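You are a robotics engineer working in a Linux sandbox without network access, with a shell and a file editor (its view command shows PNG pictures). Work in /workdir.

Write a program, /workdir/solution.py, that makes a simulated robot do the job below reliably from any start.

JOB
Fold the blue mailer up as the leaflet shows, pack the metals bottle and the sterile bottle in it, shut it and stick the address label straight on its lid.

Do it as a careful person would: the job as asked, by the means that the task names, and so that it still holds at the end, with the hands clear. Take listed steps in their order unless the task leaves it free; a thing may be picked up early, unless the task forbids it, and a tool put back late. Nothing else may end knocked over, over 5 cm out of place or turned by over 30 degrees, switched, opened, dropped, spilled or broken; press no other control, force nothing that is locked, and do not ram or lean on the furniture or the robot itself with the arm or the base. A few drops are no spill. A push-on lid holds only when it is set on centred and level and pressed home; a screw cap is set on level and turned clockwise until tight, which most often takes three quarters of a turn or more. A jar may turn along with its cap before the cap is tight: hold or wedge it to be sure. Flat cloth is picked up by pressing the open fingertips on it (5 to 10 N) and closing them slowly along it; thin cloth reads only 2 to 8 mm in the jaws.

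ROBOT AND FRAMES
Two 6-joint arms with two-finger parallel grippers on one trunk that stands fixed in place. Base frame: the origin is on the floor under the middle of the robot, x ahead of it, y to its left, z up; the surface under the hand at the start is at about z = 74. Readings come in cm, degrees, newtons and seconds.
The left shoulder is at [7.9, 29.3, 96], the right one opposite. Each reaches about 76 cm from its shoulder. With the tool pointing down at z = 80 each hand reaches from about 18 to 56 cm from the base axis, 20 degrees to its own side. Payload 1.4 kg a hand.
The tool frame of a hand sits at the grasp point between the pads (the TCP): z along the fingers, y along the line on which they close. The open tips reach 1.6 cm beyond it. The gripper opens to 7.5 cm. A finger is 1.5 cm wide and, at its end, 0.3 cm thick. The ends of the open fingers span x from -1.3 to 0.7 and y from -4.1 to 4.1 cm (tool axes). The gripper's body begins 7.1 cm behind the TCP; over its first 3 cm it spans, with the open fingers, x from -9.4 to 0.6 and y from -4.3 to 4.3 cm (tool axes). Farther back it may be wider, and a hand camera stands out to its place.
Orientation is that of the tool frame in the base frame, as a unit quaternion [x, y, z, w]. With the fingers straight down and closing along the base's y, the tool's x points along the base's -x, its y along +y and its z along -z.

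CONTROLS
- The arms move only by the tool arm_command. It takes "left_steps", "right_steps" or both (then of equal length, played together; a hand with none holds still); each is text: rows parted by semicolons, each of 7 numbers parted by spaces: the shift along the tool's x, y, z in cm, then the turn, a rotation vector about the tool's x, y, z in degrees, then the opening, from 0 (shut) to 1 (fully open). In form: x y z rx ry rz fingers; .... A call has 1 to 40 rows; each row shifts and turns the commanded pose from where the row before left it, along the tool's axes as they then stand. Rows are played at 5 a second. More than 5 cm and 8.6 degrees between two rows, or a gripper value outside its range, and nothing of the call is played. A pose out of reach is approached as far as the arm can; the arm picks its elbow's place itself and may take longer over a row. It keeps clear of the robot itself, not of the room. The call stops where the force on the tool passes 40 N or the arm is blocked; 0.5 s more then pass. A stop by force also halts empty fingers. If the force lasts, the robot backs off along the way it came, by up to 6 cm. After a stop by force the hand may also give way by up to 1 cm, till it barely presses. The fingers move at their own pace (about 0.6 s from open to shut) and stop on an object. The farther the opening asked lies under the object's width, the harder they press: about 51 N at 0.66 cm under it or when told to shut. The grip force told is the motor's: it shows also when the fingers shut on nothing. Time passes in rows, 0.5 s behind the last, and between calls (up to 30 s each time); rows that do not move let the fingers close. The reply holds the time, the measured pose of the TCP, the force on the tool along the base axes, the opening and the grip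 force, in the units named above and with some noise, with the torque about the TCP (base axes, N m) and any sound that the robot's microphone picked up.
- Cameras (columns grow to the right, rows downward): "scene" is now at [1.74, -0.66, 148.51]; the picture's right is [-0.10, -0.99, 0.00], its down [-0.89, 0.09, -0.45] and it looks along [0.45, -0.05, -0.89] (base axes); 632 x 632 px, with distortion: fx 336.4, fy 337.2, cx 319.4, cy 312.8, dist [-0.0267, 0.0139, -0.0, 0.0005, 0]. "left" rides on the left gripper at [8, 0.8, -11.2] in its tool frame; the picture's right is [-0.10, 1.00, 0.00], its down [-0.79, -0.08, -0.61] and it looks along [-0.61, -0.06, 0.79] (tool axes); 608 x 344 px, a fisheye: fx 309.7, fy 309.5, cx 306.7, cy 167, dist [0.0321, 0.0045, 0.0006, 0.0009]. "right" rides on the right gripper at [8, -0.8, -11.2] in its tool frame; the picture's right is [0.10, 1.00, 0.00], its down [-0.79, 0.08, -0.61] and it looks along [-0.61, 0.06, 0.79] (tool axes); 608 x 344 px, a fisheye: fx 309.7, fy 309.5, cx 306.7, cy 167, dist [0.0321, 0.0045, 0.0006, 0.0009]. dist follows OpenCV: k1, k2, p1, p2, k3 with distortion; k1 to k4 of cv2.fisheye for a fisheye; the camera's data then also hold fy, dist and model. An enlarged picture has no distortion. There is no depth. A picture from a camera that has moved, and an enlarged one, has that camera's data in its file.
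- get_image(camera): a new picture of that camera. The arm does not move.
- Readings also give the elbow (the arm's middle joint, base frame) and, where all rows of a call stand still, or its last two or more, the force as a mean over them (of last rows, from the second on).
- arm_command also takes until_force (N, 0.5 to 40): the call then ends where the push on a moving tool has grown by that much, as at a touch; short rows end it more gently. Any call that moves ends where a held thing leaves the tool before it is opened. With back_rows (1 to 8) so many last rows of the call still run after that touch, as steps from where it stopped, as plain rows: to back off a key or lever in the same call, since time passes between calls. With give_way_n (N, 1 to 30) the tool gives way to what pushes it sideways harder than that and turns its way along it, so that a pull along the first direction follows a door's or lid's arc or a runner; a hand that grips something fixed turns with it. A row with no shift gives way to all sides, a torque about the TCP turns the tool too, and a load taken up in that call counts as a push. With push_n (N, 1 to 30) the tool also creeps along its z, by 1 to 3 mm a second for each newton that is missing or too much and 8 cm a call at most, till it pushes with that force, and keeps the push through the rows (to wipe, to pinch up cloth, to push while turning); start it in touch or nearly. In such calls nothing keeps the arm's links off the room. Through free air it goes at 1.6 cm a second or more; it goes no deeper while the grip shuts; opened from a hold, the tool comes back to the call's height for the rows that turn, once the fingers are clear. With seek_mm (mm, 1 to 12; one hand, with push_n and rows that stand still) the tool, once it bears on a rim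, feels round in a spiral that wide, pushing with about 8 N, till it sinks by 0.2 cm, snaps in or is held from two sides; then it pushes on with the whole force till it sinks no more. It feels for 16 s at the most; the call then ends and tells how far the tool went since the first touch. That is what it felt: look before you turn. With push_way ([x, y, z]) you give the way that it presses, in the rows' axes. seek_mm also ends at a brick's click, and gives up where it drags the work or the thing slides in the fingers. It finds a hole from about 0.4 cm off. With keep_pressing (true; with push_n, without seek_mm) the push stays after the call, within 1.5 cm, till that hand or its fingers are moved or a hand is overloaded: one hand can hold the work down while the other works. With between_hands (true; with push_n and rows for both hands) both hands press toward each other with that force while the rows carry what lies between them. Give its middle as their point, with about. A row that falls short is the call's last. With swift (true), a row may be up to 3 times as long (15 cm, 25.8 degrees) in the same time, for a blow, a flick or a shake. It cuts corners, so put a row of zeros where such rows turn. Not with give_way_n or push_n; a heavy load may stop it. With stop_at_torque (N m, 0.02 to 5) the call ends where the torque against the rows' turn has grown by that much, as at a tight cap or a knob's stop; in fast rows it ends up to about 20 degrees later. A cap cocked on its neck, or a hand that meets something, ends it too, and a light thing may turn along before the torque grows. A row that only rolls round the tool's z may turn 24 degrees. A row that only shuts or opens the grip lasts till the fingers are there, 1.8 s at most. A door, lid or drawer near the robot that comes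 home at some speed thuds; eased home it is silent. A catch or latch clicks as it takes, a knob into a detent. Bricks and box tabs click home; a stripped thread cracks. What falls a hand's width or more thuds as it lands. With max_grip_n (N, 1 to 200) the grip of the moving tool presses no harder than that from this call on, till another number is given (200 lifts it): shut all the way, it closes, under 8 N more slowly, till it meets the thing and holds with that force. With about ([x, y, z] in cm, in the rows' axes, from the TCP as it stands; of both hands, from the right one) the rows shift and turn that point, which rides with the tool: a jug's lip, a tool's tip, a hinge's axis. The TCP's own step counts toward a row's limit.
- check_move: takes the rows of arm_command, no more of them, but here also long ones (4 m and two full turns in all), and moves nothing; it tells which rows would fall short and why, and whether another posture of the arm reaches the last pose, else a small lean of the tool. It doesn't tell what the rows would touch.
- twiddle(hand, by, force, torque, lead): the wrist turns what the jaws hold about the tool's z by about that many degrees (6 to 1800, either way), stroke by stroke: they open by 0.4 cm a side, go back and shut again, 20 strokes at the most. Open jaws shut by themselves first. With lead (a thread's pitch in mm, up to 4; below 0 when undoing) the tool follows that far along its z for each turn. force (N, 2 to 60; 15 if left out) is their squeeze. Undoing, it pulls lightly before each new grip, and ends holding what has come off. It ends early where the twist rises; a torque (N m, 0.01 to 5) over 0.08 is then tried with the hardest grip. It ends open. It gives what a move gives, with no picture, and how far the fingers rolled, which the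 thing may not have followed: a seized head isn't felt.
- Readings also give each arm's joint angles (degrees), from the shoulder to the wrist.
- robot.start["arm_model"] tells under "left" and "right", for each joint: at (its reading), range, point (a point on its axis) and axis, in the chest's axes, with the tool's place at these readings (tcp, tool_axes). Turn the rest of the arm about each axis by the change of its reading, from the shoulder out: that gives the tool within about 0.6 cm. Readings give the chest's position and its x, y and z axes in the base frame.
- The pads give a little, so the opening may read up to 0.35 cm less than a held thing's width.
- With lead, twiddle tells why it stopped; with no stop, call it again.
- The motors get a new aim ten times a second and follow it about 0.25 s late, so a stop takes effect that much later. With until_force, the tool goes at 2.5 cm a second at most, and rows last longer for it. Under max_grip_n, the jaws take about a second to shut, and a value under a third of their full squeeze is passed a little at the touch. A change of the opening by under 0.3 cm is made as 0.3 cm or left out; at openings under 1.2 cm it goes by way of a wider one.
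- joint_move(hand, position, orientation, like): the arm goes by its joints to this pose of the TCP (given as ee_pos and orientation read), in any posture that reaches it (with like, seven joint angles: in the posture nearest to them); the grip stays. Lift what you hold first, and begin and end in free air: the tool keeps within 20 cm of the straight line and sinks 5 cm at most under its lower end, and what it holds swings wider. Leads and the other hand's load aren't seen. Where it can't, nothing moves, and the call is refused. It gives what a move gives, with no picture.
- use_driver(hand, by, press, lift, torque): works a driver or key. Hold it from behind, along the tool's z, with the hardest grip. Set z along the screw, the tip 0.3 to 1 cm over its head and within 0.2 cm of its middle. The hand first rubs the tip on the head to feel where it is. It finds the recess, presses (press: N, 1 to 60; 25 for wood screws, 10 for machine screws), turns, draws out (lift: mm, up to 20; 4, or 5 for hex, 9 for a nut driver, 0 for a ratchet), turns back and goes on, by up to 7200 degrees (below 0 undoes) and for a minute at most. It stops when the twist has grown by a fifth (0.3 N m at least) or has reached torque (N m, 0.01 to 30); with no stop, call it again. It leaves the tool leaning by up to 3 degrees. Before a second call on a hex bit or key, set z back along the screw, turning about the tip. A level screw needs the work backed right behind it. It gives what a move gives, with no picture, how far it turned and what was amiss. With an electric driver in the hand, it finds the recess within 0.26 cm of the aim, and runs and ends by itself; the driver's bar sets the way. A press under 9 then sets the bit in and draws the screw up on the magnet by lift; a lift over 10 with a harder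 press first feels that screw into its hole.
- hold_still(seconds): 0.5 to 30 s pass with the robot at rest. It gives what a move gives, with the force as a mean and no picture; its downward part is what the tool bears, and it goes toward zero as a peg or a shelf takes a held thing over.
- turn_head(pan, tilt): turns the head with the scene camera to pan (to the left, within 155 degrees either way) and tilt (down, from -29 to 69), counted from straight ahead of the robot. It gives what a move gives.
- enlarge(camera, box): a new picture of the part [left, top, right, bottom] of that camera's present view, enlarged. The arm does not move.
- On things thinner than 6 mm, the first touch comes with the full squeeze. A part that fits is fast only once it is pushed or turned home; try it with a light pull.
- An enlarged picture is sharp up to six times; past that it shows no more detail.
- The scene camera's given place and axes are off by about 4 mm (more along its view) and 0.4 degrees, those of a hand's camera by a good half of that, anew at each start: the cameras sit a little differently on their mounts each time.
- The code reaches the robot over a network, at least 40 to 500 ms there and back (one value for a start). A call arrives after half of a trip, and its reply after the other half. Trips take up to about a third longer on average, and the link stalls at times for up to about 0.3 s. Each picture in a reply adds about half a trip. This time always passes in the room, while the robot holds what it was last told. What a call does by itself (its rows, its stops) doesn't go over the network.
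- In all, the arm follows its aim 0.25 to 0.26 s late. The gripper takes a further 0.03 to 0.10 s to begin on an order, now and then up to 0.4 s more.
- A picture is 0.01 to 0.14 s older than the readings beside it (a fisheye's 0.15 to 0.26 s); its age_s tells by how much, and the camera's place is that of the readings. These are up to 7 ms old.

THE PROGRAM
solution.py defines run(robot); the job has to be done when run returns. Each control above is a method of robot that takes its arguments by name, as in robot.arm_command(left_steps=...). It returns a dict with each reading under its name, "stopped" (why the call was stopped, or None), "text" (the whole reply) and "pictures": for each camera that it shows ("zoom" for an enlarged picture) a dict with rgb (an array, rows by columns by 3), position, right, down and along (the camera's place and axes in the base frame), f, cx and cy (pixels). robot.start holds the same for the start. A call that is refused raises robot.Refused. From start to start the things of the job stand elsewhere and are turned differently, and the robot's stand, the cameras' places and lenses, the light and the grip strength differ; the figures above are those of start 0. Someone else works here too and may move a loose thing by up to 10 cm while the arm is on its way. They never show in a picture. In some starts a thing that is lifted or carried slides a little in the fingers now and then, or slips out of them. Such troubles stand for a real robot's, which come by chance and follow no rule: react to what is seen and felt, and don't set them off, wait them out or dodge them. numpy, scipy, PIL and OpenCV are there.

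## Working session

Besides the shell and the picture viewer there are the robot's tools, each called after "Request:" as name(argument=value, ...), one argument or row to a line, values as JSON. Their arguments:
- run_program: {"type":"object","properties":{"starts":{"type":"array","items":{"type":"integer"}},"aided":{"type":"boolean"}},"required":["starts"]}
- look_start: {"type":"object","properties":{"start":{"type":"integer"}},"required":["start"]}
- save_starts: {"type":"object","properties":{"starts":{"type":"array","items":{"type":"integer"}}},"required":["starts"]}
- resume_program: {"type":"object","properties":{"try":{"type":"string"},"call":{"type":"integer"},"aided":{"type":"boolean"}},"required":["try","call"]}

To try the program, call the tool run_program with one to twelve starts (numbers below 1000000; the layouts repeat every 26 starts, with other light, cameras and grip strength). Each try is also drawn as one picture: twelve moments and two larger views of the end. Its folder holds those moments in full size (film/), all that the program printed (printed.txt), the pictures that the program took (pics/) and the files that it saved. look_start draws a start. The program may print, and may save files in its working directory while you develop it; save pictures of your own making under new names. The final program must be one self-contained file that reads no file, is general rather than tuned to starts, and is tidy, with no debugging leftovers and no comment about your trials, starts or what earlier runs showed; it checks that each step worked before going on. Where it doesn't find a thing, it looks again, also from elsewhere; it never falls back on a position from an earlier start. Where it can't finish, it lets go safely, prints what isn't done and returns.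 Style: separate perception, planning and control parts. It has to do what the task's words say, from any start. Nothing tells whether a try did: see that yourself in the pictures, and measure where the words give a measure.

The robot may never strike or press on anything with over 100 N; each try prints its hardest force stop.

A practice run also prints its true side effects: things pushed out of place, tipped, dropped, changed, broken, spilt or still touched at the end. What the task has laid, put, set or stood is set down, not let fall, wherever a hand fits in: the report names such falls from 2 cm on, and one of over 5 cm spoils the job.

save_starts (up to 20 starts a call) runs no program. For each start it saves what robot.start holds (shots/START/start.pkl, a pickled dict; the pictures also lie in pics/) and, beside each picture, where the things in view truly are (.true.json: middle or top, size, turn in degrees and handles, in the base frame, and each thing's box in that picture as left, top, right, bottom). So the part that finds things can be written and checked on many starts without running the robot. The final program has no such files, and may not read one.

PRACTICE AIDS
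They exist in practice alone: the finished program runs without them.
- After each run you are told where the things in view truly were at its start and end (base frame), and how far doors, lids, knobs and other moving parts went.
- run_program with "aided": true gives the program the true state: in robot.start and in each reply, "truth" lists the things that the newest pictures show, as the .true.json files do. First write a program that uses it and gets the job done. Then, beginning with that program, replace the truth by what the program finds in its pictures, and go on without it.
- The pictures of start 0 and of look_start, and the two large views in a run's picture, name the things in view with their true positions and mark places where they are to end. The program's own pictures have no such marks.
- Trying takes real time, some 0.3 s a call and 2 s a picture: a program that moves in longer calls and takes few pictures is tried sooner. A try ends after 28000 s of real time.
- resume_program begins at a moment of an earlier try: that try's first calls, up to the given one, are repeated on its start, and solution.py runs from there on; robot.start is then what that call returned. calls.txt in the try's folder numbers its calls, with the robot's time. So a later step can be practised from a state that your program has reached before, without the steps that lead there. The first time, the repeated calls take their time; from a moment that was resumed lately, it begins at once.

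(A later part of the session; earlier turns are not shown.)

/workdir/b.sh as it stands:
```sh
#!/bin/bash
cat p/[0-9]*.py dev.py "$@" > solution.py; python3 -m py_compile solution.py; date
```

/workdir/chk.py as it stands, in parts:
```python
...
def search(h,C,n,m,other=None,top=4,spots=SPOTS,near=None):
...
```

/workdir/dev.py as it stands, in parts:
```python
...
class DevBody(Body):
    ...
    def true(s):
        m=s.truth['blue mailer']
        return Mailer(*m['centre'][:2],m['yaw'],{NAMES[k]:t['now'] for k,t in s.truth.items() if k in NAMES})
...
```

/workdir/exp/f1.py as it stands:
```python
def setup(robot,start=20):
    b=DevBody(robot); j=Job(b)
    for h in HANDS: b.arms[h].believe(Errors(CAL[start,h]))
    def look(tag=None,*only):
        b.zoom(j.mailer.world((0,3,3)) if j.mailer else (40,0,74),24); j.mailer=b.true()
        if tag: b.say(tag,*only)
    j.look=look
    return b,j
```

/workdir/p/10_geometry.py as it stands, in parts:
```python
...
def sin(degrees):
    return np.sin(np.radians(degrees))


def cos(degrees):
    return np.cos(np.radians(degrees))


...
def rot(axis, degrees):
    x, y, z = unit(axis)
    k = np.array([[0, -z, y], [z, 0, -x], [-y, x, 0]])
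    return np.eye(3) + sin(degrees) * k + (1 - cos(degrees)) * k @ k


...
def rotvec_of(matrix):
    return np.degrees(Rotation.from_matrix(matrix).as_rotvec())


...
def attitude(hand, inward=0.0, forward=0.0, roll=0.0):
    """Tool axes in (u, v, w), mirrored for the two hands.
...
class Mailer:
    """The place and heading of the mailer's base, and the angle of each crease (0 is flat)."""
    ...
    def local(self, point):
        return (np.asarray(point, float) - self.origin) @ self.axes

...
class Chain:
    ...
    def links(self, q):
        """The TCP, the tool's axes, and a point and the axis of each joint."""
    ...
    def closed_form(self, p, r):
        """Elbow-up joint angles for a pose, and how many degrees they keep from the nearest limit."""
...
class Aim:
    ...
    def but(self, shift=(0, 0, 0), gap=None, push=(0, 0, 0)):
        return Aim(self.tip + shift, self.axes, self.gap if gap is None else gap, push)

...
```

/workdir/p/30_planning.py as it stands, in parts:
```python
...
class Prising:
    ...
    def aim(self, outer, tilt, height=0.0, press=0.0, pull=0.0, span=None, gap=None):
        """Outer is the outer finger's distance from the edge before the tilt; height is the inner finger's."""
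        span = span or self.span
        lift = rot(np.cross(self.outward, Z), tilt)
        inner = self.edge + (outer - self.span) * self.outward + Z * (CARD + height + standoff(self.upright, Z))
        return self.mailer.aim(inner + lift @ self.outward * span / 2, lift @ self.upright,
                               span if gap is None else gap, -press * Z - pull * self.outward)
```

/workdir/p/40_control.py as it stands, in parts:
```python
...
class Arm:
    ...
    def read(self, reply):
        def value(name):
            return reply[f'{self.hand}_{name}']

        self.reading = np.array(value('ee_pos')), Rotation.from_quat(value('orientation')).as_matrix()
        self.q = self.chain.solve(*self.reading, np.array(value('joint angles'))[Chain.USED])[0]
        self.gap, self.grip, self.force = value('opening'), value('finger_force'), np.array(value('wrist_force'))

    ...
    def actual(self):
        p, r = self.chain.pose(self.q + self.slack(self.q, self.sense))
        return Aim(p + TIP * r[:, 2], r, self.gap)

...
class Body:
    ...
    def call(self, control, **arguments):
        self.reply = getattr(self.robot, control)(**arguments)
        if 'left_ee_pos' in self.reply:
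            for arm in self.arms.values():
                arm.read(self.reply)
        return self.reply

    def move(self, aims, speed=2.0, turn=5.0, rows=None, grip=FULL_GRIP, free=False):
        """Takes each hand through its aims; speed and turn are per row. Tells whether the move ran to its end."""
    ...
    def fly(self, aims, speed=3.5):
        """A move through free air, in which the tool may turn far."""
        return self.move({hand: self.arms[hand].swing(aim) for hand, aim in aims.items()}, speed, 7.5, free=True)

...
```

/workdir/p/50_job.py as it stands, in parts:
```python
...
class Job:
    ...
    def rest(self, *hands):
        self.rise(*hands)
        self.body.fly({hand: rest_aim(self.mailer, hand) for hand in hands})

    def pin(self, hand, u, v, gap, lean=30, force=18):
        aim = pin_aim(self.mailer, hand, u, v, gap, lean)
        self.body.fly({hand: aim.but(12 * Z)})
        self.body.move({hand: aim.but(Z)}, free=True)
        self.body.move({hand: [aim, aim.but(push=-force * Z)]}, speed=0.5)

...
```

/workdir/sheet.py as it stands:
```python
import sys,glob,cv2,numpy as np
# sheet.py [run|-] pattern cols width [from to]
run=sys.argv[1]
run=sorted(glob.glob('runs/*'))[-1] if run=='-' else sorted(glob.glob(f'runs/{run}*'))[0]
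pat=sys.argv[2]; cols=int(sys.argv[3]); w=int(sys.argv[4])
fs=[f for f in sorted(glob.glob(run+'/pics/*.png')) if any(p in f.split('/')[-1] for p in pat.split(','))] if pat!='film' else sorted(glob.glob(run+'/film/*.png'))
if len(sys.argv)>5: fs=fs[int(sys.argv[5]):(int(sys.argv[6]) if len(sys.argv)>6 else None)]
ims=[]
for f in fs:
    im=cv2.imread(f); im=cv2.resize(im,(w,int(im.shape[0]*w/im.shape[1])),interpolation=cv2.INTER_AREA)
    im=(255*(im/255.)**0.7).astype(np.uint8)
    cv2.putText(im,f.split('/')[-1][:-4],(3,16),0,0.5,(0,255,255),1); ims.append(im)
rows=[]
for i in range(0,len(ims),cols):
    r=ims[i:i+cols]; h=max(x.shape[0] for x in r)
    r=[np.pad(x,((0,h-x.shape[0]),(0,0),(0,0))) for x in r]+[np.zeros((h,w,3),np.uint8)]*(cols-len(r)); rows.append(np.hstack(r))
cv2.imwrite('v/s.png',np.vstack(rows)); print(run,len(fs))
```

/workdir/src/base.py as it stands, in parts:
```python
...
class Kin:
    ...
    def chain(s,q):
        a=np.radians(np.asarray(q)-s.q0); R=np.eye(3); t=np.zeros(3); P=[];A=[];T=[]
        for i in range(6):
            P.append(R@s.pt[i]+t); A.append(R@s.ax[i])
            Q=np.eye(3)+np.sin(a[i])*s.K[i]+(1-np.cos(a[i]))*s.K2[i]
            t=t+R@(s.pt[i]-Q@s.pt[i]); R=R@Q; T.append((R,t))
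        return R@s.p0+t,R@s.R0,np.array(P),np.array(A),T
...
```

```bash
cd /workdir && cat exp/e10.py exp/e11.py | cut -c1-260; for r in 017 018 019 021 022 023; do echo == $r; cut -c1-220 runs/$r*/printed.txt | head -14; done; grep STOP runs/024*/printed.txt
```

```text
def run(robot):
    b=Bot2(robot); b.head(0,62)
    for h in b.a: b.a[h].calibrate(CAL[20,h])
    c,M=b.mframe(); W=lambda u,v,w:c+M@np.array([u,v,w]); U,V=M[:,0],M[:,1]; L=lambda p:M.T@(p-c)
    RL=frame(-Z+0.6*U,-U); RR=frame(-Z-.6*U,-U)
    b.go(left=at(W(-8,2.5,12),RL,0),right=at(W(8,2.5,12),RR,0),free=True)
    b.go(left=at(W(-8,2.5,1),RL,0),right=at(W(8,2.5,1),RR,0),free=True)
    b.go(left=[at(W(-8,2.5,.1),RL,0),at(W(-8,2.5,.1),RL,0,-4*Z)],right=[at(W(8,2.5,.1),RR,0),at(W(8,2.5,.1),RR,0,-4*Z)],speed=.3)
    b.go(left=at(W(-8,-2.5,.1),RL,0,-4*Z-1.5*V),right=at(W(8,-2.5,.1),RR,0,-4*Z-1.5*V),speed=.4)
    b.go(left=at(W(-8,-2.5,.1),RL,0,-15*Z),right=[at(W(8,-2.5,.1),RR,0),at(W(8,-2.5,5),RR,0)],speed=.8)
    b.zoom(W(0,0,0),25); b.angles(); c,M=b.mframe(); U,V=M[:,0],M[:,1]
    def A(*ks): return [b.truth.get(k,{}).get('now') for k in ks]
    RF=lambda th:rot(U,th)@frame(-Z-.15*U,-V)
    T=lambda v,w,th,fv=0,fz=0: at(W(7,v,w),RF(th),0,fv*V+fz*Z)
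    b.go(right=[T(-12,5,22),T(-11.5,-1.8,22)],free=True)
    b.go(right=[T(-9.8,-1.8,22,1),T(-9.6,-1.2,22,2.5)],speed=.3); print(A('front wall'),L(b.a['right'].tip))
    b.go(right=[T(-9.2,0,22,2.5),T(-8.8,1.2,22,2)],speed=.4); print(A('front wall'),L(b.a['right'].tip))
    def P(a,r=3.8):
        th=np.clip(100-a,0,22); a=np.radians(a); return T(-5.3-r*np.cos(a)-.3*np.sin(a),r*np.sin(a)-.3*np.cos(a),th)
    last=35
    for top in (60,90,120,150,175):
        b.go(right=[P(a) for a in range(last,top+1,5)],speed=.6); s='%d held %s F%s %s'%(top,A('front wall'),b.force('right'),b.err('right'))
        if top>140: b.zoom(W(0,0,0),18)
        last=int(.65*(top-18)/5)*5-25
        b.go(right=[P(a,3.8 if a>40 else 5) for a in range(top,last-1,-5)],speed=1); print(s,'free',A('front wall'),b.force('right')); last=max(last,35)
    b.go(right=[T(-11,8,0),at(W(25,0,15),RR,0)]); b.zoom(W(0,0,0),18)
    b.note(robot.hold_still(seconds=30)); b.angles()
def run(robot):
    b=Bot2(robot); U,V=-Y,X
    def chk(h,tip,R):
        p,Q=b.cmd[h]; t=at(tip,R); up=t[0]+[0,0,12]; rows=[]
        for q,S in((up,R),(t[0],R)):
            rows.append(' '.join('%.3f'%x for x in [*(Q.T@(q-p)),*rotvec(Q.T@S),0])); p,Q=q,S
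        r=robot.check_move(**{h+'_steps':';'.join(rows)}); return r
    r=chk('right',[21,-1,72],rot(U,22)@frame(-Z-.15*U,-V)); print({k:v for k,v in r.items() if k!='pictures'})
    for x in (21,15.5):
      for th in (0,10,20):
        for nm,R in(('camR',frame(-Z,-V)),('down',DOWN)):
            r=chk('right',[x,-1,72.3],rot(U,th)@R); print(x,th,nm,r['text'][:170].replace('\n',' '))
== 017
20 held [9.8, 10.9, 10.3] free [0.9, -0.6, -0.4] [0.9, -0.6, -0.4]
45 held [35.1, 12.4, 11.6] free [10.8, -0.5, -0.3] [10.8, -0.5, -0.3]
70 held [60.3, 8.2, 7.5] free [27.2, 0.3, 0.4] [27.2, 0.3, 0.4]
20 held [1.0] free [1.0] [1.0]
45 held [0.3] free [0.3] [0.3]
90 held [0.6] free [0.6] [0.6]
 t=186.3 [37.2, 5.7, 74.1] -91.0 0 ROW=27
== 018
0 0 f2.0 [-10.11   0.26] [0.0] | [-10.1    0.24] [0.0] | [-9.82  0.97] [0.9]
-4 10 f2.5 [-10.76   0.36] [0.9] | [-10.09   0.3 ] [0.9] | [-9.78  1.07] [1.2]
-8 -10 f3.0 [-10.21   0.47] [1.2] | [-10.11   0.47] [1.2] | [-9.6   1.12] [0.8]
8 0 f3.0 [-10.88   0.28] [0.8] | [-9.9   0.27] [0.3] | [-9.44  1.24] [0.3]
15 10 f4.0 [-10.62   0.39] [0.3] | [-9.83  0.4 ] [0.4] | [-9.02  1.83] [0.4]
-12 0 f7.0 [-9.76  0.29] [0.1] | [-9.61  0.24] [0.1] | [-9.42  0.67] [4.6]
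[0.8, 1.1, 1.2]
90 held [0.8, 1.1, 1.2] F[-5.  -3.1  0.8] free [0.8, 1.1, 1.2] [-3.1  1.1  2.5]
120 held [0.8, 1.1, 1.2] F[-3.9 -3.9  0.9] free [0.8, 1.1, 1.1] [-0.2  0.5  2. ]
150 held [0.8, 1.1, 1.1] F[-3.7 -3.6  1.1] free [0.8, 1.1, 1.1] [0.3 0.3 2.7]
175 held [0.8, 1.1, 1.1] F[-4.2 -3.   1.4] free [0.7, 1.1, 1.1] [ 3.3  1.5 -1.6]
[0.7, 1.0, 1.1]
75 held [0.7, 1.0, 1.1] free [0.7, 1.0, 1.1]
60 held [0.7, 1.0, 1.1] free [0.7, 1.0, 1.1]
== 019
 t=16.2 [33.4, 6.1, 74.1] -91.0 0 
[0.1] [ 5.51 -8.02  7.54]
[0.1] [ 6.13 -7.28  9.97]
60 held [0.1] F[-1.7  0.4 -2.7] r err [0.6  0.47 8.37] [ -1.9 -11.9  -6.9  15.6  -1.9   3.7] free [0.1] [1.  0.1 2. ]
90 held [0.1] F[-3.  -2.7 -0.5] r err [ 0.24 -0.18  7.87] [ -2.1 -10.7  -5.2  13.   -2.7   3.3] free [0.1] [0.3 0.1 2.3]
120 held [0.1] F[-3.5 -3.1 -0.6] r err [ 0.21 -0.41  8.01] [ -2.5 -10.6  -3.8  11.1  -3.4   2.8] free [0.1] [ 2.4  2.2 -1.8]
150 held [0.1] F[-3.3 -2.2  0.2] r err [ 0.33 -0.26  7.94] [ -2.5 -10.6  -3.2  10.4  -3.7   2.6] free [0.1] [0.1 0.3 1.6]
175 held [0.1] F[-3.3 -2.4  0.5] r err [0.46 0.08 8.21] [ -2.2 -10.9  -3.1  10.3  -3.4   2.9] free [0.1] [ 3.9  3.2 -1. ]
 t=111.8 [33.5, 6.0, 74.1] -91.0 0 
== 021
N8 t-3.0 [ 2.85 -7.92  0.38] op5.86 g2.5 | [0.1] op5.79 g0.2 | [0.1] op5.77 g0.1 | [0.1] op5.41 g0.0 [0.5]
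 t=32.3 [37.0, 5.6, 74.1] -92.0 0 
N8 t-1.5 [ 3.09 -8.    0.3 ] op5.88 g0.9 | [0.1] op5.82 g0.0 | [0.1] op5.47 g0.0 | [0.1] op5.45 g0.1 [0.1]
 t=56.2 [36.8, 5.6, 74.1] -92.0 0 
N14 t-3.0 [ 2.98 -8.09  0.29] op5.89 g4.1 | [0.1] op5.77 g0.1 | [0.1] op5.76 g0.0 | [0.1] op5.37 g0.1 [0.6]
 t=80.3 [36.6, 5.6, 74.1] -92.0 0 
N5 t-3.0 [ 2.89 -7.92  0.15] op5.99 g9.3 | [0.5] op5.79 g0.1 | [0.5] op5.79 g0.1 | [0.5] op5.43 g0.1 [0.5]
 t=103.9 [35.8, 5.5, 74.1] -92.0 0 
N14 t-5.0 [ 3.05 -8.17 -0.02] op6.03 g14.5 | [0.6] op5.58 g0.1 | [0.6] op5.21 g0.1 | [0.6] op4.81 g0.1 [0.6]
 t=128.5 [35.5, 5.5, 74.1] -92.0 0 
== 022
N8 t-1.5 [ 2.41 -6.92  0.42] op6.31 g0.8 | [0.8] op5.95 g0.0 | [0.8] op5.95 g0.0 | [0.8] op5.60 g0.0 [0.8]
 t=36.2 [37.2, 5.7, 74.1] -92.0 0 
N8 t0.0 [ 2.16 -7.06  0.4 ] op6.24 g0.0 | [0.1] op5.92 g0.1 | [0.1] op5.92 g0.0 | [0.1] op5.55 g0.1 [0.5]
 t=65.0 [37.4, 5.6, 74.1] -92.0 0 
N14 t-1.5 [ 2.37 -6.36  0.52] op6.38 g2.8 | [6.6] op6.24 g8.0 | [17.0] op6.17 g5.3 | [1.3] op5.80 g0.1 [1.3]
 t=92.9 [37.9, 5.6, 74.1] -92.0 0 FW=1
N14 t0.0 [ 2.31 -6.78  0.47] op6.19 g10.0 | [8.5] op5.94 g9.1 | [18.5] op5.88 g5.7 | [6.5] op5.30 g0.0 [6.5]
 t=120.6 [38.3, 5.5, 74.1] -92.0 0 FW=6
N5 t0.0 [ 2.23 -6.94  0.47] op6.28 g0.1 | [9.3] op6.01 g0.8 | [8.7] op5.95 g0.0 | [8.7] op5.62 g0.1 [8.6]
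 t=147.9 [38.3, 5.0, 74.1] -91.0 0 FW=6
== 023
N16 g7.0 [16.61 -0.13  0.33] op6.40 g7.7 | [-0.1, 4.1, 4.0] op6.37 g6.0 | [-0.1, 8.9, 10.5] op6.08 g7.3 | [-0.1, 1.0, 2.2] op4.36 g0.0 | [-0.1, 1.0, 2.2] op0.00 g22.2 [-0.0, 1.2, 2.2]
N16 g10.0 [16.58 -0.36  0.38] op6.67 g8.8 | [-0.1, 3.2, 7.1] op6.63 g6.8 | [-0.1, 7.4, 13.4] op6.06 g8.1 | [-0.2, 11.1, 19.2] op5.23 g5.9 | [-0.1, 1.1, 37.5] op4.49 g12.2 [-0.0, 0.0, 14.1]
[0.0, 0.0, 14.1]
90 held [84.9, 1.1, 16.0] F[-4.3 -3.   0.4] [ 0.06 -0.18 -0.21] free [43.0, 1.0, 15.9] [-2.5  0.3  2.9]
120 held [115.5, 1.0, 15.9] F[-4.6 -3.6  1. ] [ 0.21 -0.28  0.02] free [59.4, 1.0, 15.8] [0.3 0.9 2.1]
150 held [146.2, 0.9, 15.8] F[-4.9 -4.2  1.8] [ 0.03 -0.36  0.03] free [76.1, 0.9, 15.8] [1.9 0.3 1.3]
175 held [171.1, 0.8, 15.5] F[-3.4 -3.8  1.6] [ 0.15 -0.2   0.23] free [92.2, 0.1, 14.4] [0.9 0.4 2.1]
[92.2, 0.1, 14.4]
UNREACH right [37.76  8.46 83.7 ] 2.06 [46. 74. 19. 88. 89. 48.]
75 held [71.6, 0.3, 14.7] free [71.4, 0.3, 14.7]
60 held [54.4, -0.3, 13.7] free [70.3, -0.4, 13.5]
30 held [29.2, -0.4, 13.5] free [56.3, -0.4, 13.6]
 t=179.3 [37.6, 7.7, 74.1] -93.0 0 RIW=14 ROW=56
STOP 15 stopped in row 9 (right hand): the force on the tool passed its limit at 46 N (the readings are from after the stop); the commanded pose is now the me
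STOP 45 stopped in row 8 (right hand): the arm was blocked (hand on something outside); the commanded pose is now the measured one
```

```bash
cd /workdir && cat > exp/f3.py <<'EOF'
def run(robot):
    b,j=setup(robot); b.call('turn_head',pan=0,tilt=62); j.look()
    j.rest('right'); j.pin('left',5,0,4); a=b.arms['right']
    def A(): return b.truth['front wall']['now']
    first=True
    for tilt,lean,H,D in [(-5,0,4,3),(-5,0,8,3),(-12,0,4,3),(-12,0,8,5),(-5,15,8,3),(-5,0,12,5),(-12,15,6,3),(0,0,8,3)]:
        m=b.true(); gap=2.5 if tilt<-6 else 4 if tilt<0 else 0
        R=rot(X,-tilt)@attitude('right',lean,0,90); across=rot(X,-tilt)@-Y
        low=.6*sin(lean)+.22*sin(-tilt)
        def T(al,out=0,h=0,H=0,D=0):
            e=np.array([5,-5.3-5*cos(al)-out,5*sin(al)+low+h])
            return m.aim(e-across*gap/2,R,gap,H*np.array([0,cos(al),-sin(al)])-D*Z)
        if tilt==0: break
        b.fly({'right':T(0,.7,4)}); b.move({'right':T(0,.7,.8)},free=True)
        if first: b.call('get_image',camera='right'); first=False
        b.move({'right':[T(0,.7),T(0,.7,0,0,D)]},speed=.25); s='t%d l%d H%d D%d z%.2f'%(tilt,lean,H,D,m.local(a.actual.tip+a.actual.axes[:,1]*gap/2*np.sign(a.actual.axes[:,1]@m.axes@across))[2]-low)
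        b.move({'right':[T(0,.7,0,D*.7,D),T(0,0,0,D*.7,D),T(0,0,0,H,D)]},speed=.2)
        e=m.local(a.actual.tip)-m.local(T(0).tip); s+=' in%.2f z%.2f'%(e[1],e[2])
        b.move({'right':[T(0,0,0,H,0)]+[T(al,0,0,H) for al in (2,4,6,8,10)]},rows=1); e=m.local(a.actual.tip)-m.local(T(0).tip); s+=' | %.1f in%.2f z%.2f'%(A(),e[1],e[2])
        if A()>4:
            b.move({'right':[T(al,0,0,H) for al in range(12,26,2)]},rows=1); e=m.local(a.actual.tip)-m.local(T(0).tip); s+=' | %.1f in%.2f z%.2f'%(A(),e[1],e[2])
        b.move({'right':[a.aim.but(),T(0,1.5,3)]})
        if A()>1.5:
            P=lambda w,F=0:m.aim((5,-9,w),attitude('right',0,0,90),0,-F*Z)
            b.move({'right':[P(4),P(.16),P(.16,4),P(3)]},speed=1)
        print(s,A(),b.truth['blue mailer']['centre'][:2],b.truth['blue mailer']['yaw'])
EOF
./b.sh exp/f1.py exp/f3.py
```

```text
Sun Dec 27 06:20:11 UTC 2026
```

Request:
run_program(
  starts=[20],
  aided=true,
)

```text
start 20: the program crashed; ended at 80 s after 48 calls; force stops 0; side effects: kit mailer is still touched; picture: runs/025_start20/film.png
truly, at the start (base frame, cm): blue mailer middle [37.1, 5.7, 74.1], turned -92.0 degrees; metals bottle middle [34.9, 36.2, 75.7], turned 122.0 degrees; blue mailer inside top [37.5, 5.6, 74.2], turned -92.0 degrees; sterile bottle middle [55.1, 32.0, 75.7], turned -4.0 degrees; address label middle [40.3, -43.4, 81.5], turned -75.0 degrees; blue mailer left inner wall middle [37.8, 23.2, 74.1], turned to 0.0 degrees (shut 90.0, open 0.0); blue mailer left wall top middle [37.7, 20.5, 74.1], turned to 0.0 degrees (shut 90.0, open 0.0); blue mailer right front ear middle [29.1, -5.7, 74.1], turned to -0.0 degrees (shut 90.0, open 0.0); blue mailer left front ear middle [29.9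, 17.6, 74.1], turned to -0.0 degrees (shut 90.0, open 0.0); blue mailer left outer wall middle [37.6, 17.8, 74.1], turned to 0.0 degrees (shut 90.0, open 0.0); blue mailer right outer wall middle [36.7, -6.4, 74.1], turned to 0.0 degrees (shut 90.0, open 0.0); blue mailer right wall top middle [36.6, -9.2, 74.1], turned to 0.0 degrees (shut 90.0, open 0.0); blue mailer right inner wall middle [36.5, -11.8, 74.1], turned to 0.0 degrees (shut 90.0, open 0.0); blue mailer left back ear middle [45.2, 17.0, 74.1], turned to 0.0 degrees (shut 90.0, open 0.0); blue mailer front wall middle [29.4, 5.9, 74.1], turned to 0.0 degrees (shut 90.0, open 0.0); blue mailer right back ear middle [44.3, -6.2, 74.1], turned to 0.0 degrees (shut 90.0, open 0.0)
truly, at the end (base frame, cm): blue mailer middle [39.5, 6.5, 74.1], turned -79.0 degrees; metals bottle middle [34.9, 36.2, 75.7], turned 122.0 degrees; blue mailer inside top [39.9, 6.6, 74.2], turned -79.0 degrees; sterile bottle middle [55.1, 32.0, 75.7], turned -4.0 degrees; address label middle [40.3, -43.4, 81.5], turned -75.0 degrees; blue mailer left outer wall middle [37.1, 18.4, 74.1], turned to 0.1 degrees (shut 90.0, open 0.0); blue mailer front wall middle [31.9, 5.0, 74.1], turned to 0.0 degrees (shut 90.0, open 0.0); blue mailer left wall top middle [36.5, 21.0, 74.1], turned to -0.0 degrees (shut 90.0, open 0.0); blue mailer left front ear middle [29.7, 16.4, 74.1], turned to 1.1 degrees (shut 90.0, open 0.0); blue mailer right front ear middle [34.3, -6.4, 74.1], turned to 0.6 degrees (shut 90.0, open 0.0); blue mailer back wall middle [47.1, 8.0, 74.1], turned to 0.0 degrees (shut 90.0, open 0.0); blue mailer left back ear middle [44.7, 19.4, 74.1], turned to 0.4 degrees (shut 90.0, open 0.0); blue mailer left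 inner wall middle [36.0, 23.7, 74.1], turned to -0.0 degrees (shut 90.0, open 0.0); blue mailer right outer wall middle [41.8, -5.4, 74.1], turned to 0.3 degrees (shut 90.0, open 0.0); blue mailer right wall top middle [42.4, -8.0, 74.1], turned to -0.0 degrees (shut 90.0, open 0.0); blue mailer left lid wing middle [52.8, 20.0, 74.1], turned to 0.0 degrees (shut 90.0, open 0.0)
truly, parts that move: blue mailer left inner wall turns from 90 (shut) to 0 (open) degrees: 0 at the start, 0 to 0 on the way, -0 at the end; blue mailer left wall top turns from 90 (shut) to 0 (open) degrees: 0 at the start, 0 to 0 on the way, -0 at the end; blue mailer right front ear turns from 90 (shut) to 0 (open) degrees: -0 at the start, -0 to 0.6 on the way, 0.6 at the end; blue mailer left front ear turns from 90 (shut) to 0 (open) degrees: -0 at the start, -0 to 1.1 on the way, 1.1 at the end; blue mailer left outer wall turns from 90 (shut) to 0 (open) degrees: 0 at the start, 0 to 0.2 on the way, 0.1 at the end; blue mailer right outer wall turns from 90 (shut) to 0 (open) degrees: 0 at the start, 0 to 0.7 on the way, 0.3 at the end; blue mailer right wall top turns from 90 (shut) to 0 (open) degrees: 0 at the start, 0 to 0 on the way, -0 at the end; blue mailer right inner wall turns from 90 (shut) to 0 (open) degrees: 0 at the start, -0.1 to 0 on the way, -0.1 at the end
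3.5  6.3 -6.7  2.1  2.2 -3.8]
RESET 11 right [ 3.4 10.  -4.6 -3.5  2.1 -3.7]
t-5 l0 H4 D3 z5.54 in-0.54 z5.51 | 0.0 in-0.56 z5.40 0.0 [37.1, 5.7] -92.0
RESET 18 right [ 1.   7.4 -5.2 -4.8  5.  -5.5]
RESET 20 right [ 0.9  9.2 -3.4 -8.8  4.4 -4.7]
t-5 l0 H8 D3 z5.56 in-3.27 z5.39 | 0.0 in-3.30 z5.29 0.0 [37.1, 5.7] -92.0
RESET 26 right [ -2.    4.9  -1.8 -12.2  12.9  -6.1]
t-12 l0 H4 D3 z0.51 in-0.90 z0.49 | 0.0 in-0.90 z0.29 0.0 [37.1, 5.7] -92.0
t-12 l0 H8 D5 z-0.27 in-2.62 z-0.29 | 0.0 in-2.19 z-0.37 0.2 [37.7, 5.7] -89.0
RESET 39 right [-2.3 -4.7 -3.8  2.3 -0.2 -2.7]
RESET 41 right [-0.5 -0.1 -1.5 -4.6  3.4 -1.3]
t-5 l15 H8 D3 z0.32 in-2.51 z0.02 | 0.0 in1.95 z0.34 0.0 [39.5, 6.5] -79.0
RESET 47 right [ 0.3  4.7 -7.5  8.5  3.6 -3.8]
Traceback (most recent call last):
  File "solution.py", line 632, in run
    b.fly({'right':T(0,.7,4)}); b.move({'right':T(0,.7,.8)},free=True)
    ~~~~~^^^^^^^^^^^^^^^^^^^^^
  File "solution.py", line 487, in fly
    return self.move({hand: self.arms[hand].swing(aim) for hand, aim in aims.items()}, speed, 7.5, free=True)
           ~~~~~~~~~^^^^^^^^^^^^^^^^^^^^^^^^^^^^^^^^^^^^^^^^^^^^^^^^^^^^^^^^^^^^^^^^^^^^^^^^^^^^^^^^^^^^^^^^^
  File "solution.py", line 480, in move
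    self.reset(hand)
    ~~~~~~~~~~^^^^^^
  File "solution.py", line 599, in reset
    a=s.arms[h]; print('RESET',s.n,h,(a.command-a.q-a.band).round(1)); Body.reset(s,h)
                                                                       ~~~~~~~~~~^^^^^
  File "solution.py", line 493, in reset
    self.call('joint_move', hand=hand, position=pose[0].tolist(),
    ~~~~~~~~~^^^^^^^^^^^^^^^^^^^^^^^^^^^^^^^^^^^^^^^^^^^^^^^^^^^^
  File "solution.py", line 594, in call
    r=Body.call(s,c,**a); s.n+=1; s.note(r)
  File "solution.py", line 460, in call
    self.reply = getattr(self.robot, control)(**arguments)
                 ~~~~~~~~~~~~~~~~~~~~~~~~~~~~^^^^^^^^^^^^^
Refused: it found no way there; nothing moved
```

```bash
cd /workdir && head -c 600 runs/025*/printed.txt; python3 sheet.py - film 3 420 0 6
```

```text
RESET 9 right [ 3.5  6.3 -6.7  2.1  2.2 -3.8]
RESET 11 right [ 3.4 10.  -4.6 -3.5  2.1 -3.7]
t-5 l0 H4 D3 z5.54 in-0.54 z5.51 | 0.0 in-0.56 z5.40 0.0 [37.1, 5.7] -92.0
RESET 18 right [ 1.   7.4 -5.2 -4.8  5.  -5.5]
RESET 20 right [ 0.9  9.2 -3.4 -8.8  4.4 -4.7]
t-5 l0 H8 D3 z5.56 in-3.27 z5.39 | 0.0 in-3.30 z5.29 0.0 [37.1, 5.7] -92.0
RESET 26 right [ -2.    4.9  -1.8 -12.2  12.9  -6.1]
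t-12 l0 H4 D3 z0.51 in-0.90 z0.49 | 0.0 in-0.90 z0.29 0.0 [37.1, 5.7] -92.0
t-12 l0 H8 D5 z-0.27 in-2.62 z-0.29 | 0.0 in-2.19 z-0.37 0.2 [37.7, 5.7] -89.0
RESET 39 right [-2.3 -4.7 -3.8  2.3 -0.2 -2.7]
RESET 41runs/025_start20 6
```

View /workdir/v/s.png

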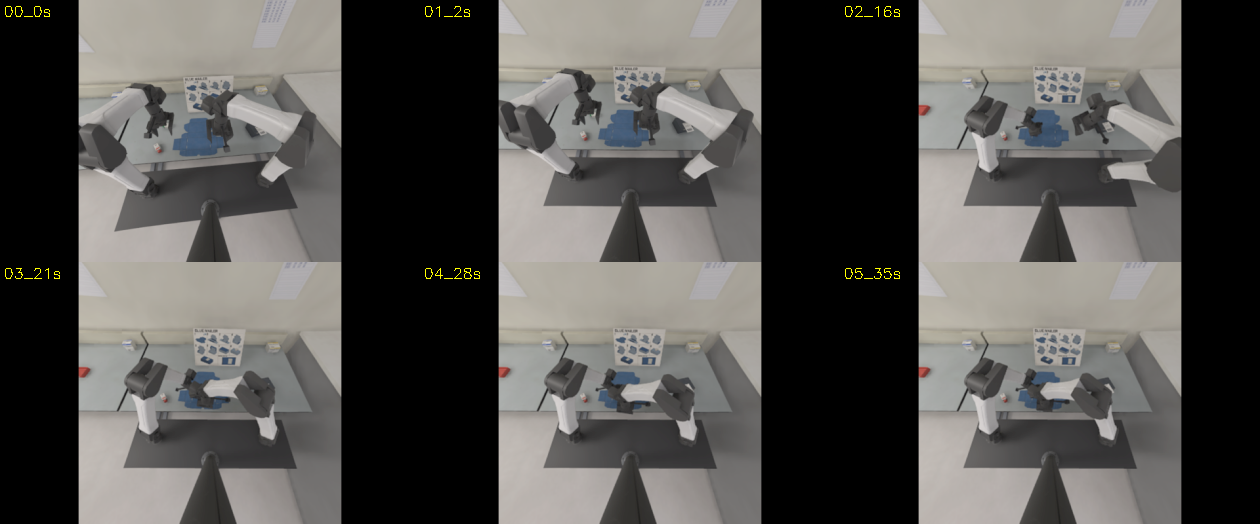

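```bash
cd /workdir && cat >> exp/f1.py <<'EOF'
def check(b,**ways):
    args={}
    for h,way in ways.items():
        p,R=b.arms[h].sent; rows=[]
        for aim in way:
            rows.append(' '.join('%.3f'%x for x in [*(R.T@(aim.tcp-p)),*rotvec_of(R.T@aim.axes),(aim.gap or 0)/7.5])); p,R=aim.tcp,aim.axes
        args[h+'_steps']=';'.join(rows)
    return b.robot.check_move(**args)
EOF
cat > exp/f4.py <<'EOF'
import re
def run(robot):
    b,j=setup(robot); m=j.mailer=Mailer(40,0,-90)
    j.rest('left','right'); out=[]
    for la,ra,v in [((30,0,90),(0,0,90),0),((30,0,90),(30,0,90),0),((30,0,90),(0,0,0),0),((0,0,0),(0,0,0),0),((30,0,0),(30,0,0),0),((30,0,90),(0,50,0),0),((30,0,90),(0,0,90),-9),((60,0,0),(60,0,0),0),((30,0,90),(20,10,-75),-3),((45,0,0),(0,0,90),0)]:
        L=m.aim((-5,0,3),attitude('left',*la),0); us=np.arange(25,-12,-1.)
        r=check(b,left=[L]*len(us),right=[m.aim((u,v,3),attitude('right',*ra),0) for u in us])
        t=r['text']; out.append((la,ra,v,t))
        if len(out)==1: print(t[:700])
        k=re.search(r'[Rr]ows? (\d+)',t); print(la,ra,v,us[int(k.group(1))-1] if k else None)
    import pickle; pickle.dump(out,open('out.pkl','wb'))
EOF
./b.sh exp/f1.py exp/f4.py
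```

```text
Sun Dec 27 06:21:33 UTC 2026
```

Request:
run_program(
  starts=[20],
)

```text
start 20: the program ran to its end; ended at 8 s after 12 calls; force stops 0; side effects: none; picture: runs/026_start20/film.png
truly, at the start (base frame, cm): blue mailer middle [37.1, 5.7, 74.1], turned -92.0 degrees; metals bottle middle [34.9, 36.2, 75.7], turned 122.0 degrees; blue mailer inside top [37.5, 5.6, 74.2], turned -92.0 degrees; sterile bottle middle [55.1, 32.0, 75.7], turned -4.0 degrees; address label middle [40.3, -43.4, 81.5], turned -75.0 degrees; blue mailer left inner wall middle [37.8, 23.2, 74.1], turned to 0.0 degrees (shut 90.0, open 0.0); blue mailer left wall top middle [37.7, 20.5, 74.1], turned to 0.0 degrees (shut 90.0, open 0.0); blue mailer right front ear middle [29.1, -5.7, 74.1], turned to -0.0 degrees (shut 90.0, open 0.0); blue mailer left front ear middle [29.9, 17.6, 74.1], turned to -0.0 degrees (shut 90.0, open 0.0); blue mailer left outer wall middle [37.6, 17.8, 74.1], turned to 0.0 degrees (shut 90.0, open 0.0); blue mailer right outer wall middle [36.7, -6.4, 74.1], turned to 0.0 degrees (shut 90.0, open 0.0); blue mailer right wall top middle [36.6, -9.2, 74.1], turned to 0.0 degrees (shut 90.0, open 0.0); blue mailer right inner wall middle [36.5, -11.8, 74.1], turned to 0.0 degrees (shut 90.0, open 0.0); blue mailer left back ear middle [45.2, 17.0, 74.1], turned to 0.0 degrees (shut 90.0, open 0.0); blue mailer front wall middle [29.4, 5.9, 74.1], turned to 0.0 degrees (shut 90.0, open 0.0); blue mailer right back ear middle [44.3, -6.2, 74.1], turned to 0.0 degrees (shut 90.0, open 0.0)
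truly, at the end (base frame, cm): blue mailer middle [37.1, 5.7, 74.1], turned -92.0 degrees; metals bottle middle [34.9, 36.2, 75.7], turned 122.0 degrees; blue mailer inside top [37.5, 5.6, 74.2], turned -92.0 degrees; sterile bottle middle [55.1, 32.0, 75.7], turned -4.0 degrees; address label middle [40.3, -43.4, 81.5], turned -75.0 degrees; blue mailer left inner wall middle [37.8, 23.2, 74.1], turned to 0.0 degrees (shut 90.0, open 0.0); blue mailer left wall top middle [37.7, 20.5, 74.1], turned to 0.0 degrees (shut 90.0, open 0.0); blue mailer left outer wall middle [37.6, 17.8, 74.1], turned to 0.0 degrees (shut 90.0, open 0.0); blue mailer left front ear middle [29.9, 17.6, 74.1], turned to -0.0 degrees (shut 90.0, open 0.0); blue mailer left back ear middle [45.2, 17.0, 74.1], turned to 0.0 degrees (shut 90.0, open 0.0); blue mailer right inner wall middle [36.5, -11.8, 74.1], turned to 0.0 degrees (shut 90.0, open 0.0); blue mailer right wall top middle [36.6, -9.2, 74.1], turned to 0.0 degrees (shut 90.0, open 0.0); label feeder middle [44.4, -42.3, 77.7], turned -75.0 degrees; blue mailer front wall middle [29.4, 5.9, 74.1], turned to 0.0 degrees (shut 90.0, open 0.0); blue mailer right outer wall middle [36.7, -6.4, 74.1], turned to 0.0 degrees (shut 90.0, open 0.0); blue mailer right front ear middle [29.1, -5.7, 74.1], turned to -0.0 degrees (shut 90.0, open 0.0)
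truly, parts that move: blue mailer left inner wall turns from 90 (shut) to 0 (open) degrees: 0 at the start, 0 to 0 on the way, 0 at the end; blue mailer left wall top turns from 90 (shut) to 0 (open) degrees: 0 at the start, 0 to 0 on the way, 0 at the end; blue mailer right front ear turns from 90 (shut) to 0 (open) degrees: -0 at the start, -0 to -0 on the way, -0 at the end; blue mailer left front ear turns from 90 (shut) to 0 (open) degrees: -0 at the start, -0 to -0 on the way, -0 at the end; blue mailer left outer wall turns from 90 (shut) to 0 (open) degrees: 0 at the start, 0 to 0 on the way, 0 at the end; blue mailer right outer wall turns from 90 (shut) to 0 (open) degrees: 0 at the start, 0 to 0 on the way, 0 at the end; blue mailer right wall top turns from 90 (shut) to 0 (open) degrees: 0 at the start, 0 to 0 on the way, 0 at the end; blue mailer right inner wall turns from 90 (shut) to 0 (open) degrees: 0 at the start, 0 to 0 on the way, 0 at the end
right hand would fall short: row 18, 19, 20, 21, 22, 23, 24, 25, 26, 27, 28, 29, 30, 31, 32, 33, 34, 35, 36, 37 (row 18: the arm would meet the other arm; short by 0.8 cm and 0.0 degrees; no clear posture reaches the last pose from here; it does with the tool turned by [15.0, 0.0, 0.0] degrees about the base axes)
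(30, 0, 90) (0, 0, 90) 0 8.0
(30, 0, 90) (30, 0, 90) 0 -2.0
(30, 0, 90) (0, 0, 0) 0 1.0
(0, 0, 0) (0, 0, 0) 0 9.0
(30, 0, 0) (30, 0, 0) 0 -11.0
(30, 0, 90) (0, 50, 0) 0 None
(30, 0, 90) (0, 0, 90) -9 4.0
(60, 0, 0) (60, 0, 0) 0 None
(30, 0, 90) (20, 10, -75) -3 -8.0
(45, 0, 0) (0, 0, 90) 0 -2.0
```

```bash
cd /workdir && python3 - <<'EOF'
s=open('exp/f3.py').read()
s=s.replace("j.pin('left',5,0,4)","j.pin('left',-1.5,2.5,4,35)").replace("np.array([5,","np.array([2.6,").replace("m.aim((5,-9,w)","m.aim((2.6,-9,w)")
open('exp/f3.py','w').write(s)
EOF
./b.sh exp/f1.py exp/f3.py
```

```text
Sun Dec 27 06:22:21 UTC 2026
```

Request:
run_program(
  starts=[20],
  aided=true,
)

```text
start 20: the program ran to its end; ended at 101 s after 68 calls; force stops 0; side effects: kit mailer is still touched; picture: runs/027_start20/film.png
truly, at the start (base frame, cm): blue mailer middle [37.1, 5.7, 74.1], turned -92.0 degrees; metals bottle middle [34.9, 36.2, 75.7], turned 122.0 degrees; blue mailer inside top [37.5, 5.6, 74.2], turned -92.0 degrees; sterile bottle middle [55.1, 32.0, 75.7], turned -4.0 degrees; address label middle [40.3, -43.4, 81.5], turned -75.0 degrees; blue mailer left inner wall middle [37.8, 23.2, 74.1], turned to 0.0 degrees (shut 90.0, open 0.0); blue mailer left wall top middle [37.7, 20.5, 74.1], turned to 0.0 degrees (shut 90.0, open 0.0); blue mailer right front ear middle [29.1, -5.7, 74.1], turned to -0.0 degrees (shut 90.0, open 0.0); blue mailer left front ear middle [29.9, 17.6, 74.1], turned to -0.0 degrees (shut 90.0, open 0.0); blue mailer left outer wall middle [37.6, 17.8, 74.1], turned to 0.0 degrees (shut 90.0, open 0.0); blue mailer right outer wall middle [36.7, -6.4, 74.1], turned to 0.0 degrees (shut 90.0, open 0.0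); blue mailer right wall top middle [36.6, -9.2, 74.1], turned to 0.0 degrees (shut 90.0, open 0.0); blue mailer right inner wall middle [36.5, -11.8, 74.1], turned to 0.0 degrees (shut 90.0, open 0.0); blue mailer left back ear middle [45.2, 17.0, 74.1], turned to 0.0 degrees (shut 90.0, open 0.0); blue mailer front wall middle [29.4, 5.9, 74.1], turned to 0.0 degrees (shut 90.0, open 0.0); blue mailer right back ear middle [44.3, -6.2, 74.1], turned to 0.0 degrees (shut 90.0, open 0.0)
truly, at the end (base frame, cm): blue mailer middle [37.2, 5.6, 74.1], turned -92.0 degrees; metals bottle middle [34.9, 36.2, 75.7], turned 122.0 degrees; blue mailer inside top [37.6, 5.6, 74.2], turned -92.0 degrees; sterile bottle middle [55.1, 32.0, 75.7], turned -4.0 degrees; address label middle [40.3, -43.4, 81.5], turned -75.0 degrees; blue mailer back wall middle [45.0, 5.3, 74.1], turned to 0.0 degrees (shut 90.0, open 0.0); blue mailer front wall middle [29.4, 5.9, 74.1], turned to -0.0 degrees (shut 90.0, open 0.0); blue mailer right front ear middle [29.1, -5.7, 74.1], turned to 0.0 degrees (shut 90.0, open 0.0); blue mailer right outer wall middle [36.7, -6.5, 74.1], turned to 0.0 degrees (shut 90.0, open 0.0); blue mailer right back ear middle [44.4, -6.3, 74.1], turned to 0.0 degrees (shut 90.0, open 0.0); blue mailer left outer wall middle [37.6, 17.7, 74.1], turned to 0.0 degrees (shut 90.0, open 0.0); blue mailer lid middle [52.6, 5.1, 74.1], turned to -0.0 degrees (shut 90.0, open 0.0); blue mailer left back ear middle [45.2, 17.0, 74.1], turned to 0.0 degrees (shut 90.0, open 0.0); blue mailer right wall top middle [36.6, -9.2, 74.1], turned to -0.0 degrees (shut 90.0, open 0.0); blue mailer left wall top middle [37.7, 20.4, 74.1], turned to -0.0 degrees (shut 90.0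, open 0.0); blue mailer left front ear middle [29.9, 17.5, 74.1], turned to -0.0 degrees (shut 90.0, open 0.0)
truly, parts that move: blue mailer left inner wall turns from 90 (shut) to 0 (open) degrees: 0 at the start, 0 to 0 on the way, 0 at the end; blue mailer left wall top turns from 90 (shut) to 0 (open) degrees: 0 at the start, 0 to 0 on the way, -0 at the end; blue mailer right front ear turns from 90 (shut) to 0 (open) degrees: -0 at the start, -0 to -0 on the way, 0 at the end; blue mailer left front ear turns from 90 (shut) to 0 (open) degrees: -0 at the start, -0 to -0 on the way, -0 at the end; blue mailer left outer wall turns from 90 (shut) to 0 (open) degrees: 0 at the start, 0 to 0 on the way, 0 at the end; blue mailer right outer wall turns from 90 (shut) to 0 (open) degrees: 0 at the start, 0 to 0 on the way, 0 at the end; blue mailer right wall top turns from 90 (shut) to 0 (open) degrees: 0 at the start, 0 to 0 on the way, -0 at the end; blue mailer right inner wall turns from 90 (shut) to 0 (open) degrees: 0 at the start, 0 to 0 on the way, -0 at the end
RESET 9 right [  9.7  16.4 -17.7   5.    5.7  -7.8]
RESET 11 right [  9.6  19.8 -15.4  -0.5   5.6  -7.6]
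t-5 l0 H4 D3 z7.85 in2.66 z7.81 | -0.0 in4.24 z9.88 -0.0 [37.1, 5.7] -92.0
RESET 19 right [ 11.   20.8 -11.8  -3.8   3.9  -6.6]
RESET 21 right [ 8.8 20.2 -9.9 -6.7  3.2 -5.7]
t-5 l0 H8 D3 z10.27 in5.65 z11.00 | -0.0 in6.75 z12.82 -0.0 [37.1, 5.6] -92.0
RESET 28 right [  9.1  19.8  -3.  -13.4   2.7  -6.3]
RESET 30 right [  7.   19.5  -3.5 -14.9   2.3  -5.4]
t-12 l0 H4 D3 z11.61 in0.45 z11.56 | -0.0 in0.40 z11.44 -0.0 [37.1, 5.6] -92.0
RESET 37 right [ 6.7 15.2 -5.7 -8.6  2.1 -4.8]
RESET 39 right [  7.   19.1  -3.9 -14.    2.2  -4.8]
t-12 l0 H8 D5 z11.43 in0.45 z11.39 | -0.0 in0.39 z11.27 -0.0 [37.1, 5.6] -92.0
RESET 46 right [  3.5  17.4  -4.6 -17.8   7.9  -8. ]
RESET 48 right [  1.9  10.6  -3.  -11.    3.9  -3.5]
t-5 l15 H8 D3 z5.82 in-2.77 z5.64 | -0.0 in-2.82 z5.53 -0.0 [37.1, 5.6] -92.0
RESET 54 right [  0.2  12.5 -19.6   6.6  17.1  -1.5]
RESET 56 right [  0.2  16.1 -17.7   0.9  17.1  -1.6]
t-5 l0 H12 D5 z5.36 in-8.43 z4.82 | -0.0 in-8.45 z4.72 -0.0 [37.2, 5.6] -92.0
RESET 62 right [  1.4   8.8 -12.5  -0.1  18.8  -3.2]
t-12 l15 H6 D3 z0.63 in-0.97 z0.62 | -0.0 in-1.00 z0.50 -0.0 [37.2, 5.6] -92.0
```

```bash
cd /workdir && cat > exp/f4.py <<'EOF'
import re
def run(robot):
    b,j=setup(robot); m=j.mailer=Mailer(40,0,-90)
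    j.rest('left','right'); out=[]; rng=np.random.default_rng(1)
    while len(out)<260:
        la=(rng.uniform(-5,65),rng.uniform(-15,45),rng.choice([0,0,90,90,-70,45])); ra=(rng.uniform(-15,60),rng.uniform(-15,55),rng.choice([0,0,90,90,-70,45]))
        v=rng.uniform(-14,10); h=rng.uniform(3,14); lv=rng.uniform(-3,8); lh=rng.uniform(3,12)
        L=m.aim((-5,lv,lh),attitude('left',*la),0); us=np.arange(20,-14,-1.); W=[m.aim((u,v,h),attitude('right',*ra),0) for u in us]
        ql,s=b.arms['left'].chain.closed_form(L.tcp,L.axes); Q=[b.arms['right'].chain.closed_form(w.tcp,w.axes) for w in W]
        if s<5 or min(q[1] for q in Q[:25])<3: continue
        t=check(b,left=[L]*len(us),right=W)['text']
        out.append((ql,[q[0] for q in Q],[q[1] for q in Q],t))
    import pickle; pickle.dump(out,open('out.pkl','wb'))
EOF
./b.sh exp/f1.py exp/f4.py; python3 -c "
exec(open('chk.py').read())
c=CH['right']; print(c.wrist); p,r,P,A=c.links(c.q0); print((P-p)@r, A@r); print(P)"
```

```text
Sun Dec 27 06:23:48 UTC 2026
[ -4.4  -0.  -16.6]
[[ 20.2 -21.9   7.3]
 [ 18.7 -20.5   3.2]
 [ 14.6 -16.5 -22.6]
 [ -4.3   0.1 -24. ]
 [ -7.4   2.6 -16.6]
 [ -4.4  -0.  -13.1]] [[ 0.   0.  -1. ]
 [ 0.7  0.8  0. ]
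 [ 0.7  0.8  0. ]
 [ 0.7  0.8  0. ]
 [ 0.8 -0.7  0. ]
 [ 0.  -0.   1. ]]
[[  6.  -30.   91.9]
 [  7.5 -28.7  96. ]
 [ 11.6 -25.  121.8]
 [ 30.3  -8.1 123.4]
 [ 33.3  -5.5 116. ]
 [ 30.3  -8.1 112.5]]
```

Request:
run_program(
  starts=[20],
  aided=true,
)

```text
start 20: the program ran to its end; ended at 105 s after 262 calls; force stops 0; side effects: none; picture: runs/028_start20/film.png
truly, at the start (base frame, cm): blue mailer middle [37.1, 5.7, 74.1], turned -92.0 degrees; metals bottle middle [34.9, 36.2, 75.7], turned 122.0 degrees; blue mailer inside top [37.5, 5.6, 74.2], turned -92.0 degrees; sterile bottle middle [55.1, 32.0, 75.7], turned -4.0 degrees; address label middle [40.3, -43.4, 81.5], turned -75.0 degrees; blue mailer left inner wall middle [37.8, 23.2, 74.1], turned to 0.0 degrees (shut 90.0, open 0.0); blue mailer left wall top middle [37.7, 20.5, 74.1], turned to 0.0 degrees (shut 90.0, open 0.0); blue mailer right front ear middle [29.1, -5.7, 74.1], turned to -0.0 degrees (shut 90.0, open 0.0); blue mailer left front ear middle [29.9, 17.6, 74.1], turned to -0.0 degrees (shut 90.0, open 0.0); blue mailer left outer wall middle [37.6, 17.8, 74.1], turned to 0.0 degrees (shut 90.0, open 0.0); blue mailer right outer wall middle [36.7, -6.4, 74.1], turned to 0.0 degrees (shut 90.0, open 0.0); blue mailer right wall top middle [36.6, -9.2, 74.1], turned to 0.0 degrees (shut 90.0, open 0.0); blue mailer right inner wall middle [36.5, -11.8, 74.1], turned to 0.0 degrees (shut 90.0, open 0.0); blue mailer left back ear middle [45.2, 17.0, 74.1], turned to 0.0 degrees (shut 90.0, open 0.0); blue mailer front wall middle [29.4, 5.9, 74.1], turned to 0.0 degrees (shut 90.0, open 0.0); blue mailer right back ear middle [44.3, -6.2, 74.1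], turned to 0.0 degrees (shut 90.0, open 0.0)
truly, at the end (base frame, cm): blue mailer middle [37.1, 5.7, 74.1], turned -92.0 degrees; metals bottle middle [34.9, 36.2, 75.7], turned 122.0 degrees; blue mailer inside top [37.5, 5.6, 74.2], turned -92.0 degrees; sterile bottle middle [55.1, 32.0, 75.7], turned -4.0 degrees; address label middle [40.3, -43.4, 81.5], turned -75.0 degrees; blue mailer left inner wall middle [37.8, 23.2, 74.1], turned to 0.0 degrees (shut 90.0, open 0.0); blue mailer left wall top middle [37.7, 20.5, 74.1], turned to 0.0 degrees (shut 90.0, open 0.0); blue mailer left outer wall middle [37.6, 17.8, 74.1], turned to 0.0 degrees (shut 90.0, open 0.0); blue mailer left front ear middle [29.9, 17.6, 74.1], turned to -0.0 degrees (shut 90.0, open 0.0); blue mailer left back ear middle [45.2, 17.0, 74.1], turned to 0.0 degrees (shut 90.0, open 0.0); blue mailer right inner wall middle [36.5, -11.8, 74.1], turned to 0.0 degrees (shut 90.0, open 0.0); blue mailer right wall top middle [36.6, -9.2, 74.1], turned to 0.0 degrees (shut 90.0, open 0.0); label feeder middle [44.4, -42.3, 77.7], turned -75.0 degrees; blue mailer right outer wall middle [36.7, -6.4, 74.1], turned to 0.0 degrees (shut 90.0, open 0.0); blue mailer front wall middle [29.4, 5.9, 74.1], turned to 0.0 degrees (shut 90.0, open 0.0); blue mailer right front ear middle [29.1, -5.7, 74.1], turned to -0.0 degrees (shut 90.0, open 0.0)
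truly, parts that move: blue mailer left inner wall turns from 90 (shut) to 0 (open) degrees: 0 at the start, 0 to 0 on the way, 0 at the end; blue mailer left wall top turns from 90 (shut) to 0 (open) degrees: 0 at the start, 0 to 0 on the way, 0 at the end; blue mailer right front ear turns from 90 (shut) to 0 (open) degrees: -0 at the start, -0 to -0 on the way, -0 at the end; blue mailer left front ear turns from 90 (shut) to 0 (open) degrees: -0 at the start, -0 to -0 on the way, -0 at the end; blue mailer left outer wall turns from 90 (shut) to 0 (open) degrees: 0 at the start, 0 to 0 on the way, 0 at the end; blue mailer right outer wall turns from 90 (shut) to 0 (open) degrees: 0 at the start, 0 to 0 on the way, 0 at the end; blue mailer right wall top turns from 90 (shut) to 0 (open) degrees: 0 at the start, 0 to 0 on the way, 0 at the end; blue mailer right inner wall turns from 90 (shut) to 0 (open) degrees: 0 at the start, 0 to 0 on the way, 0 at the end
```

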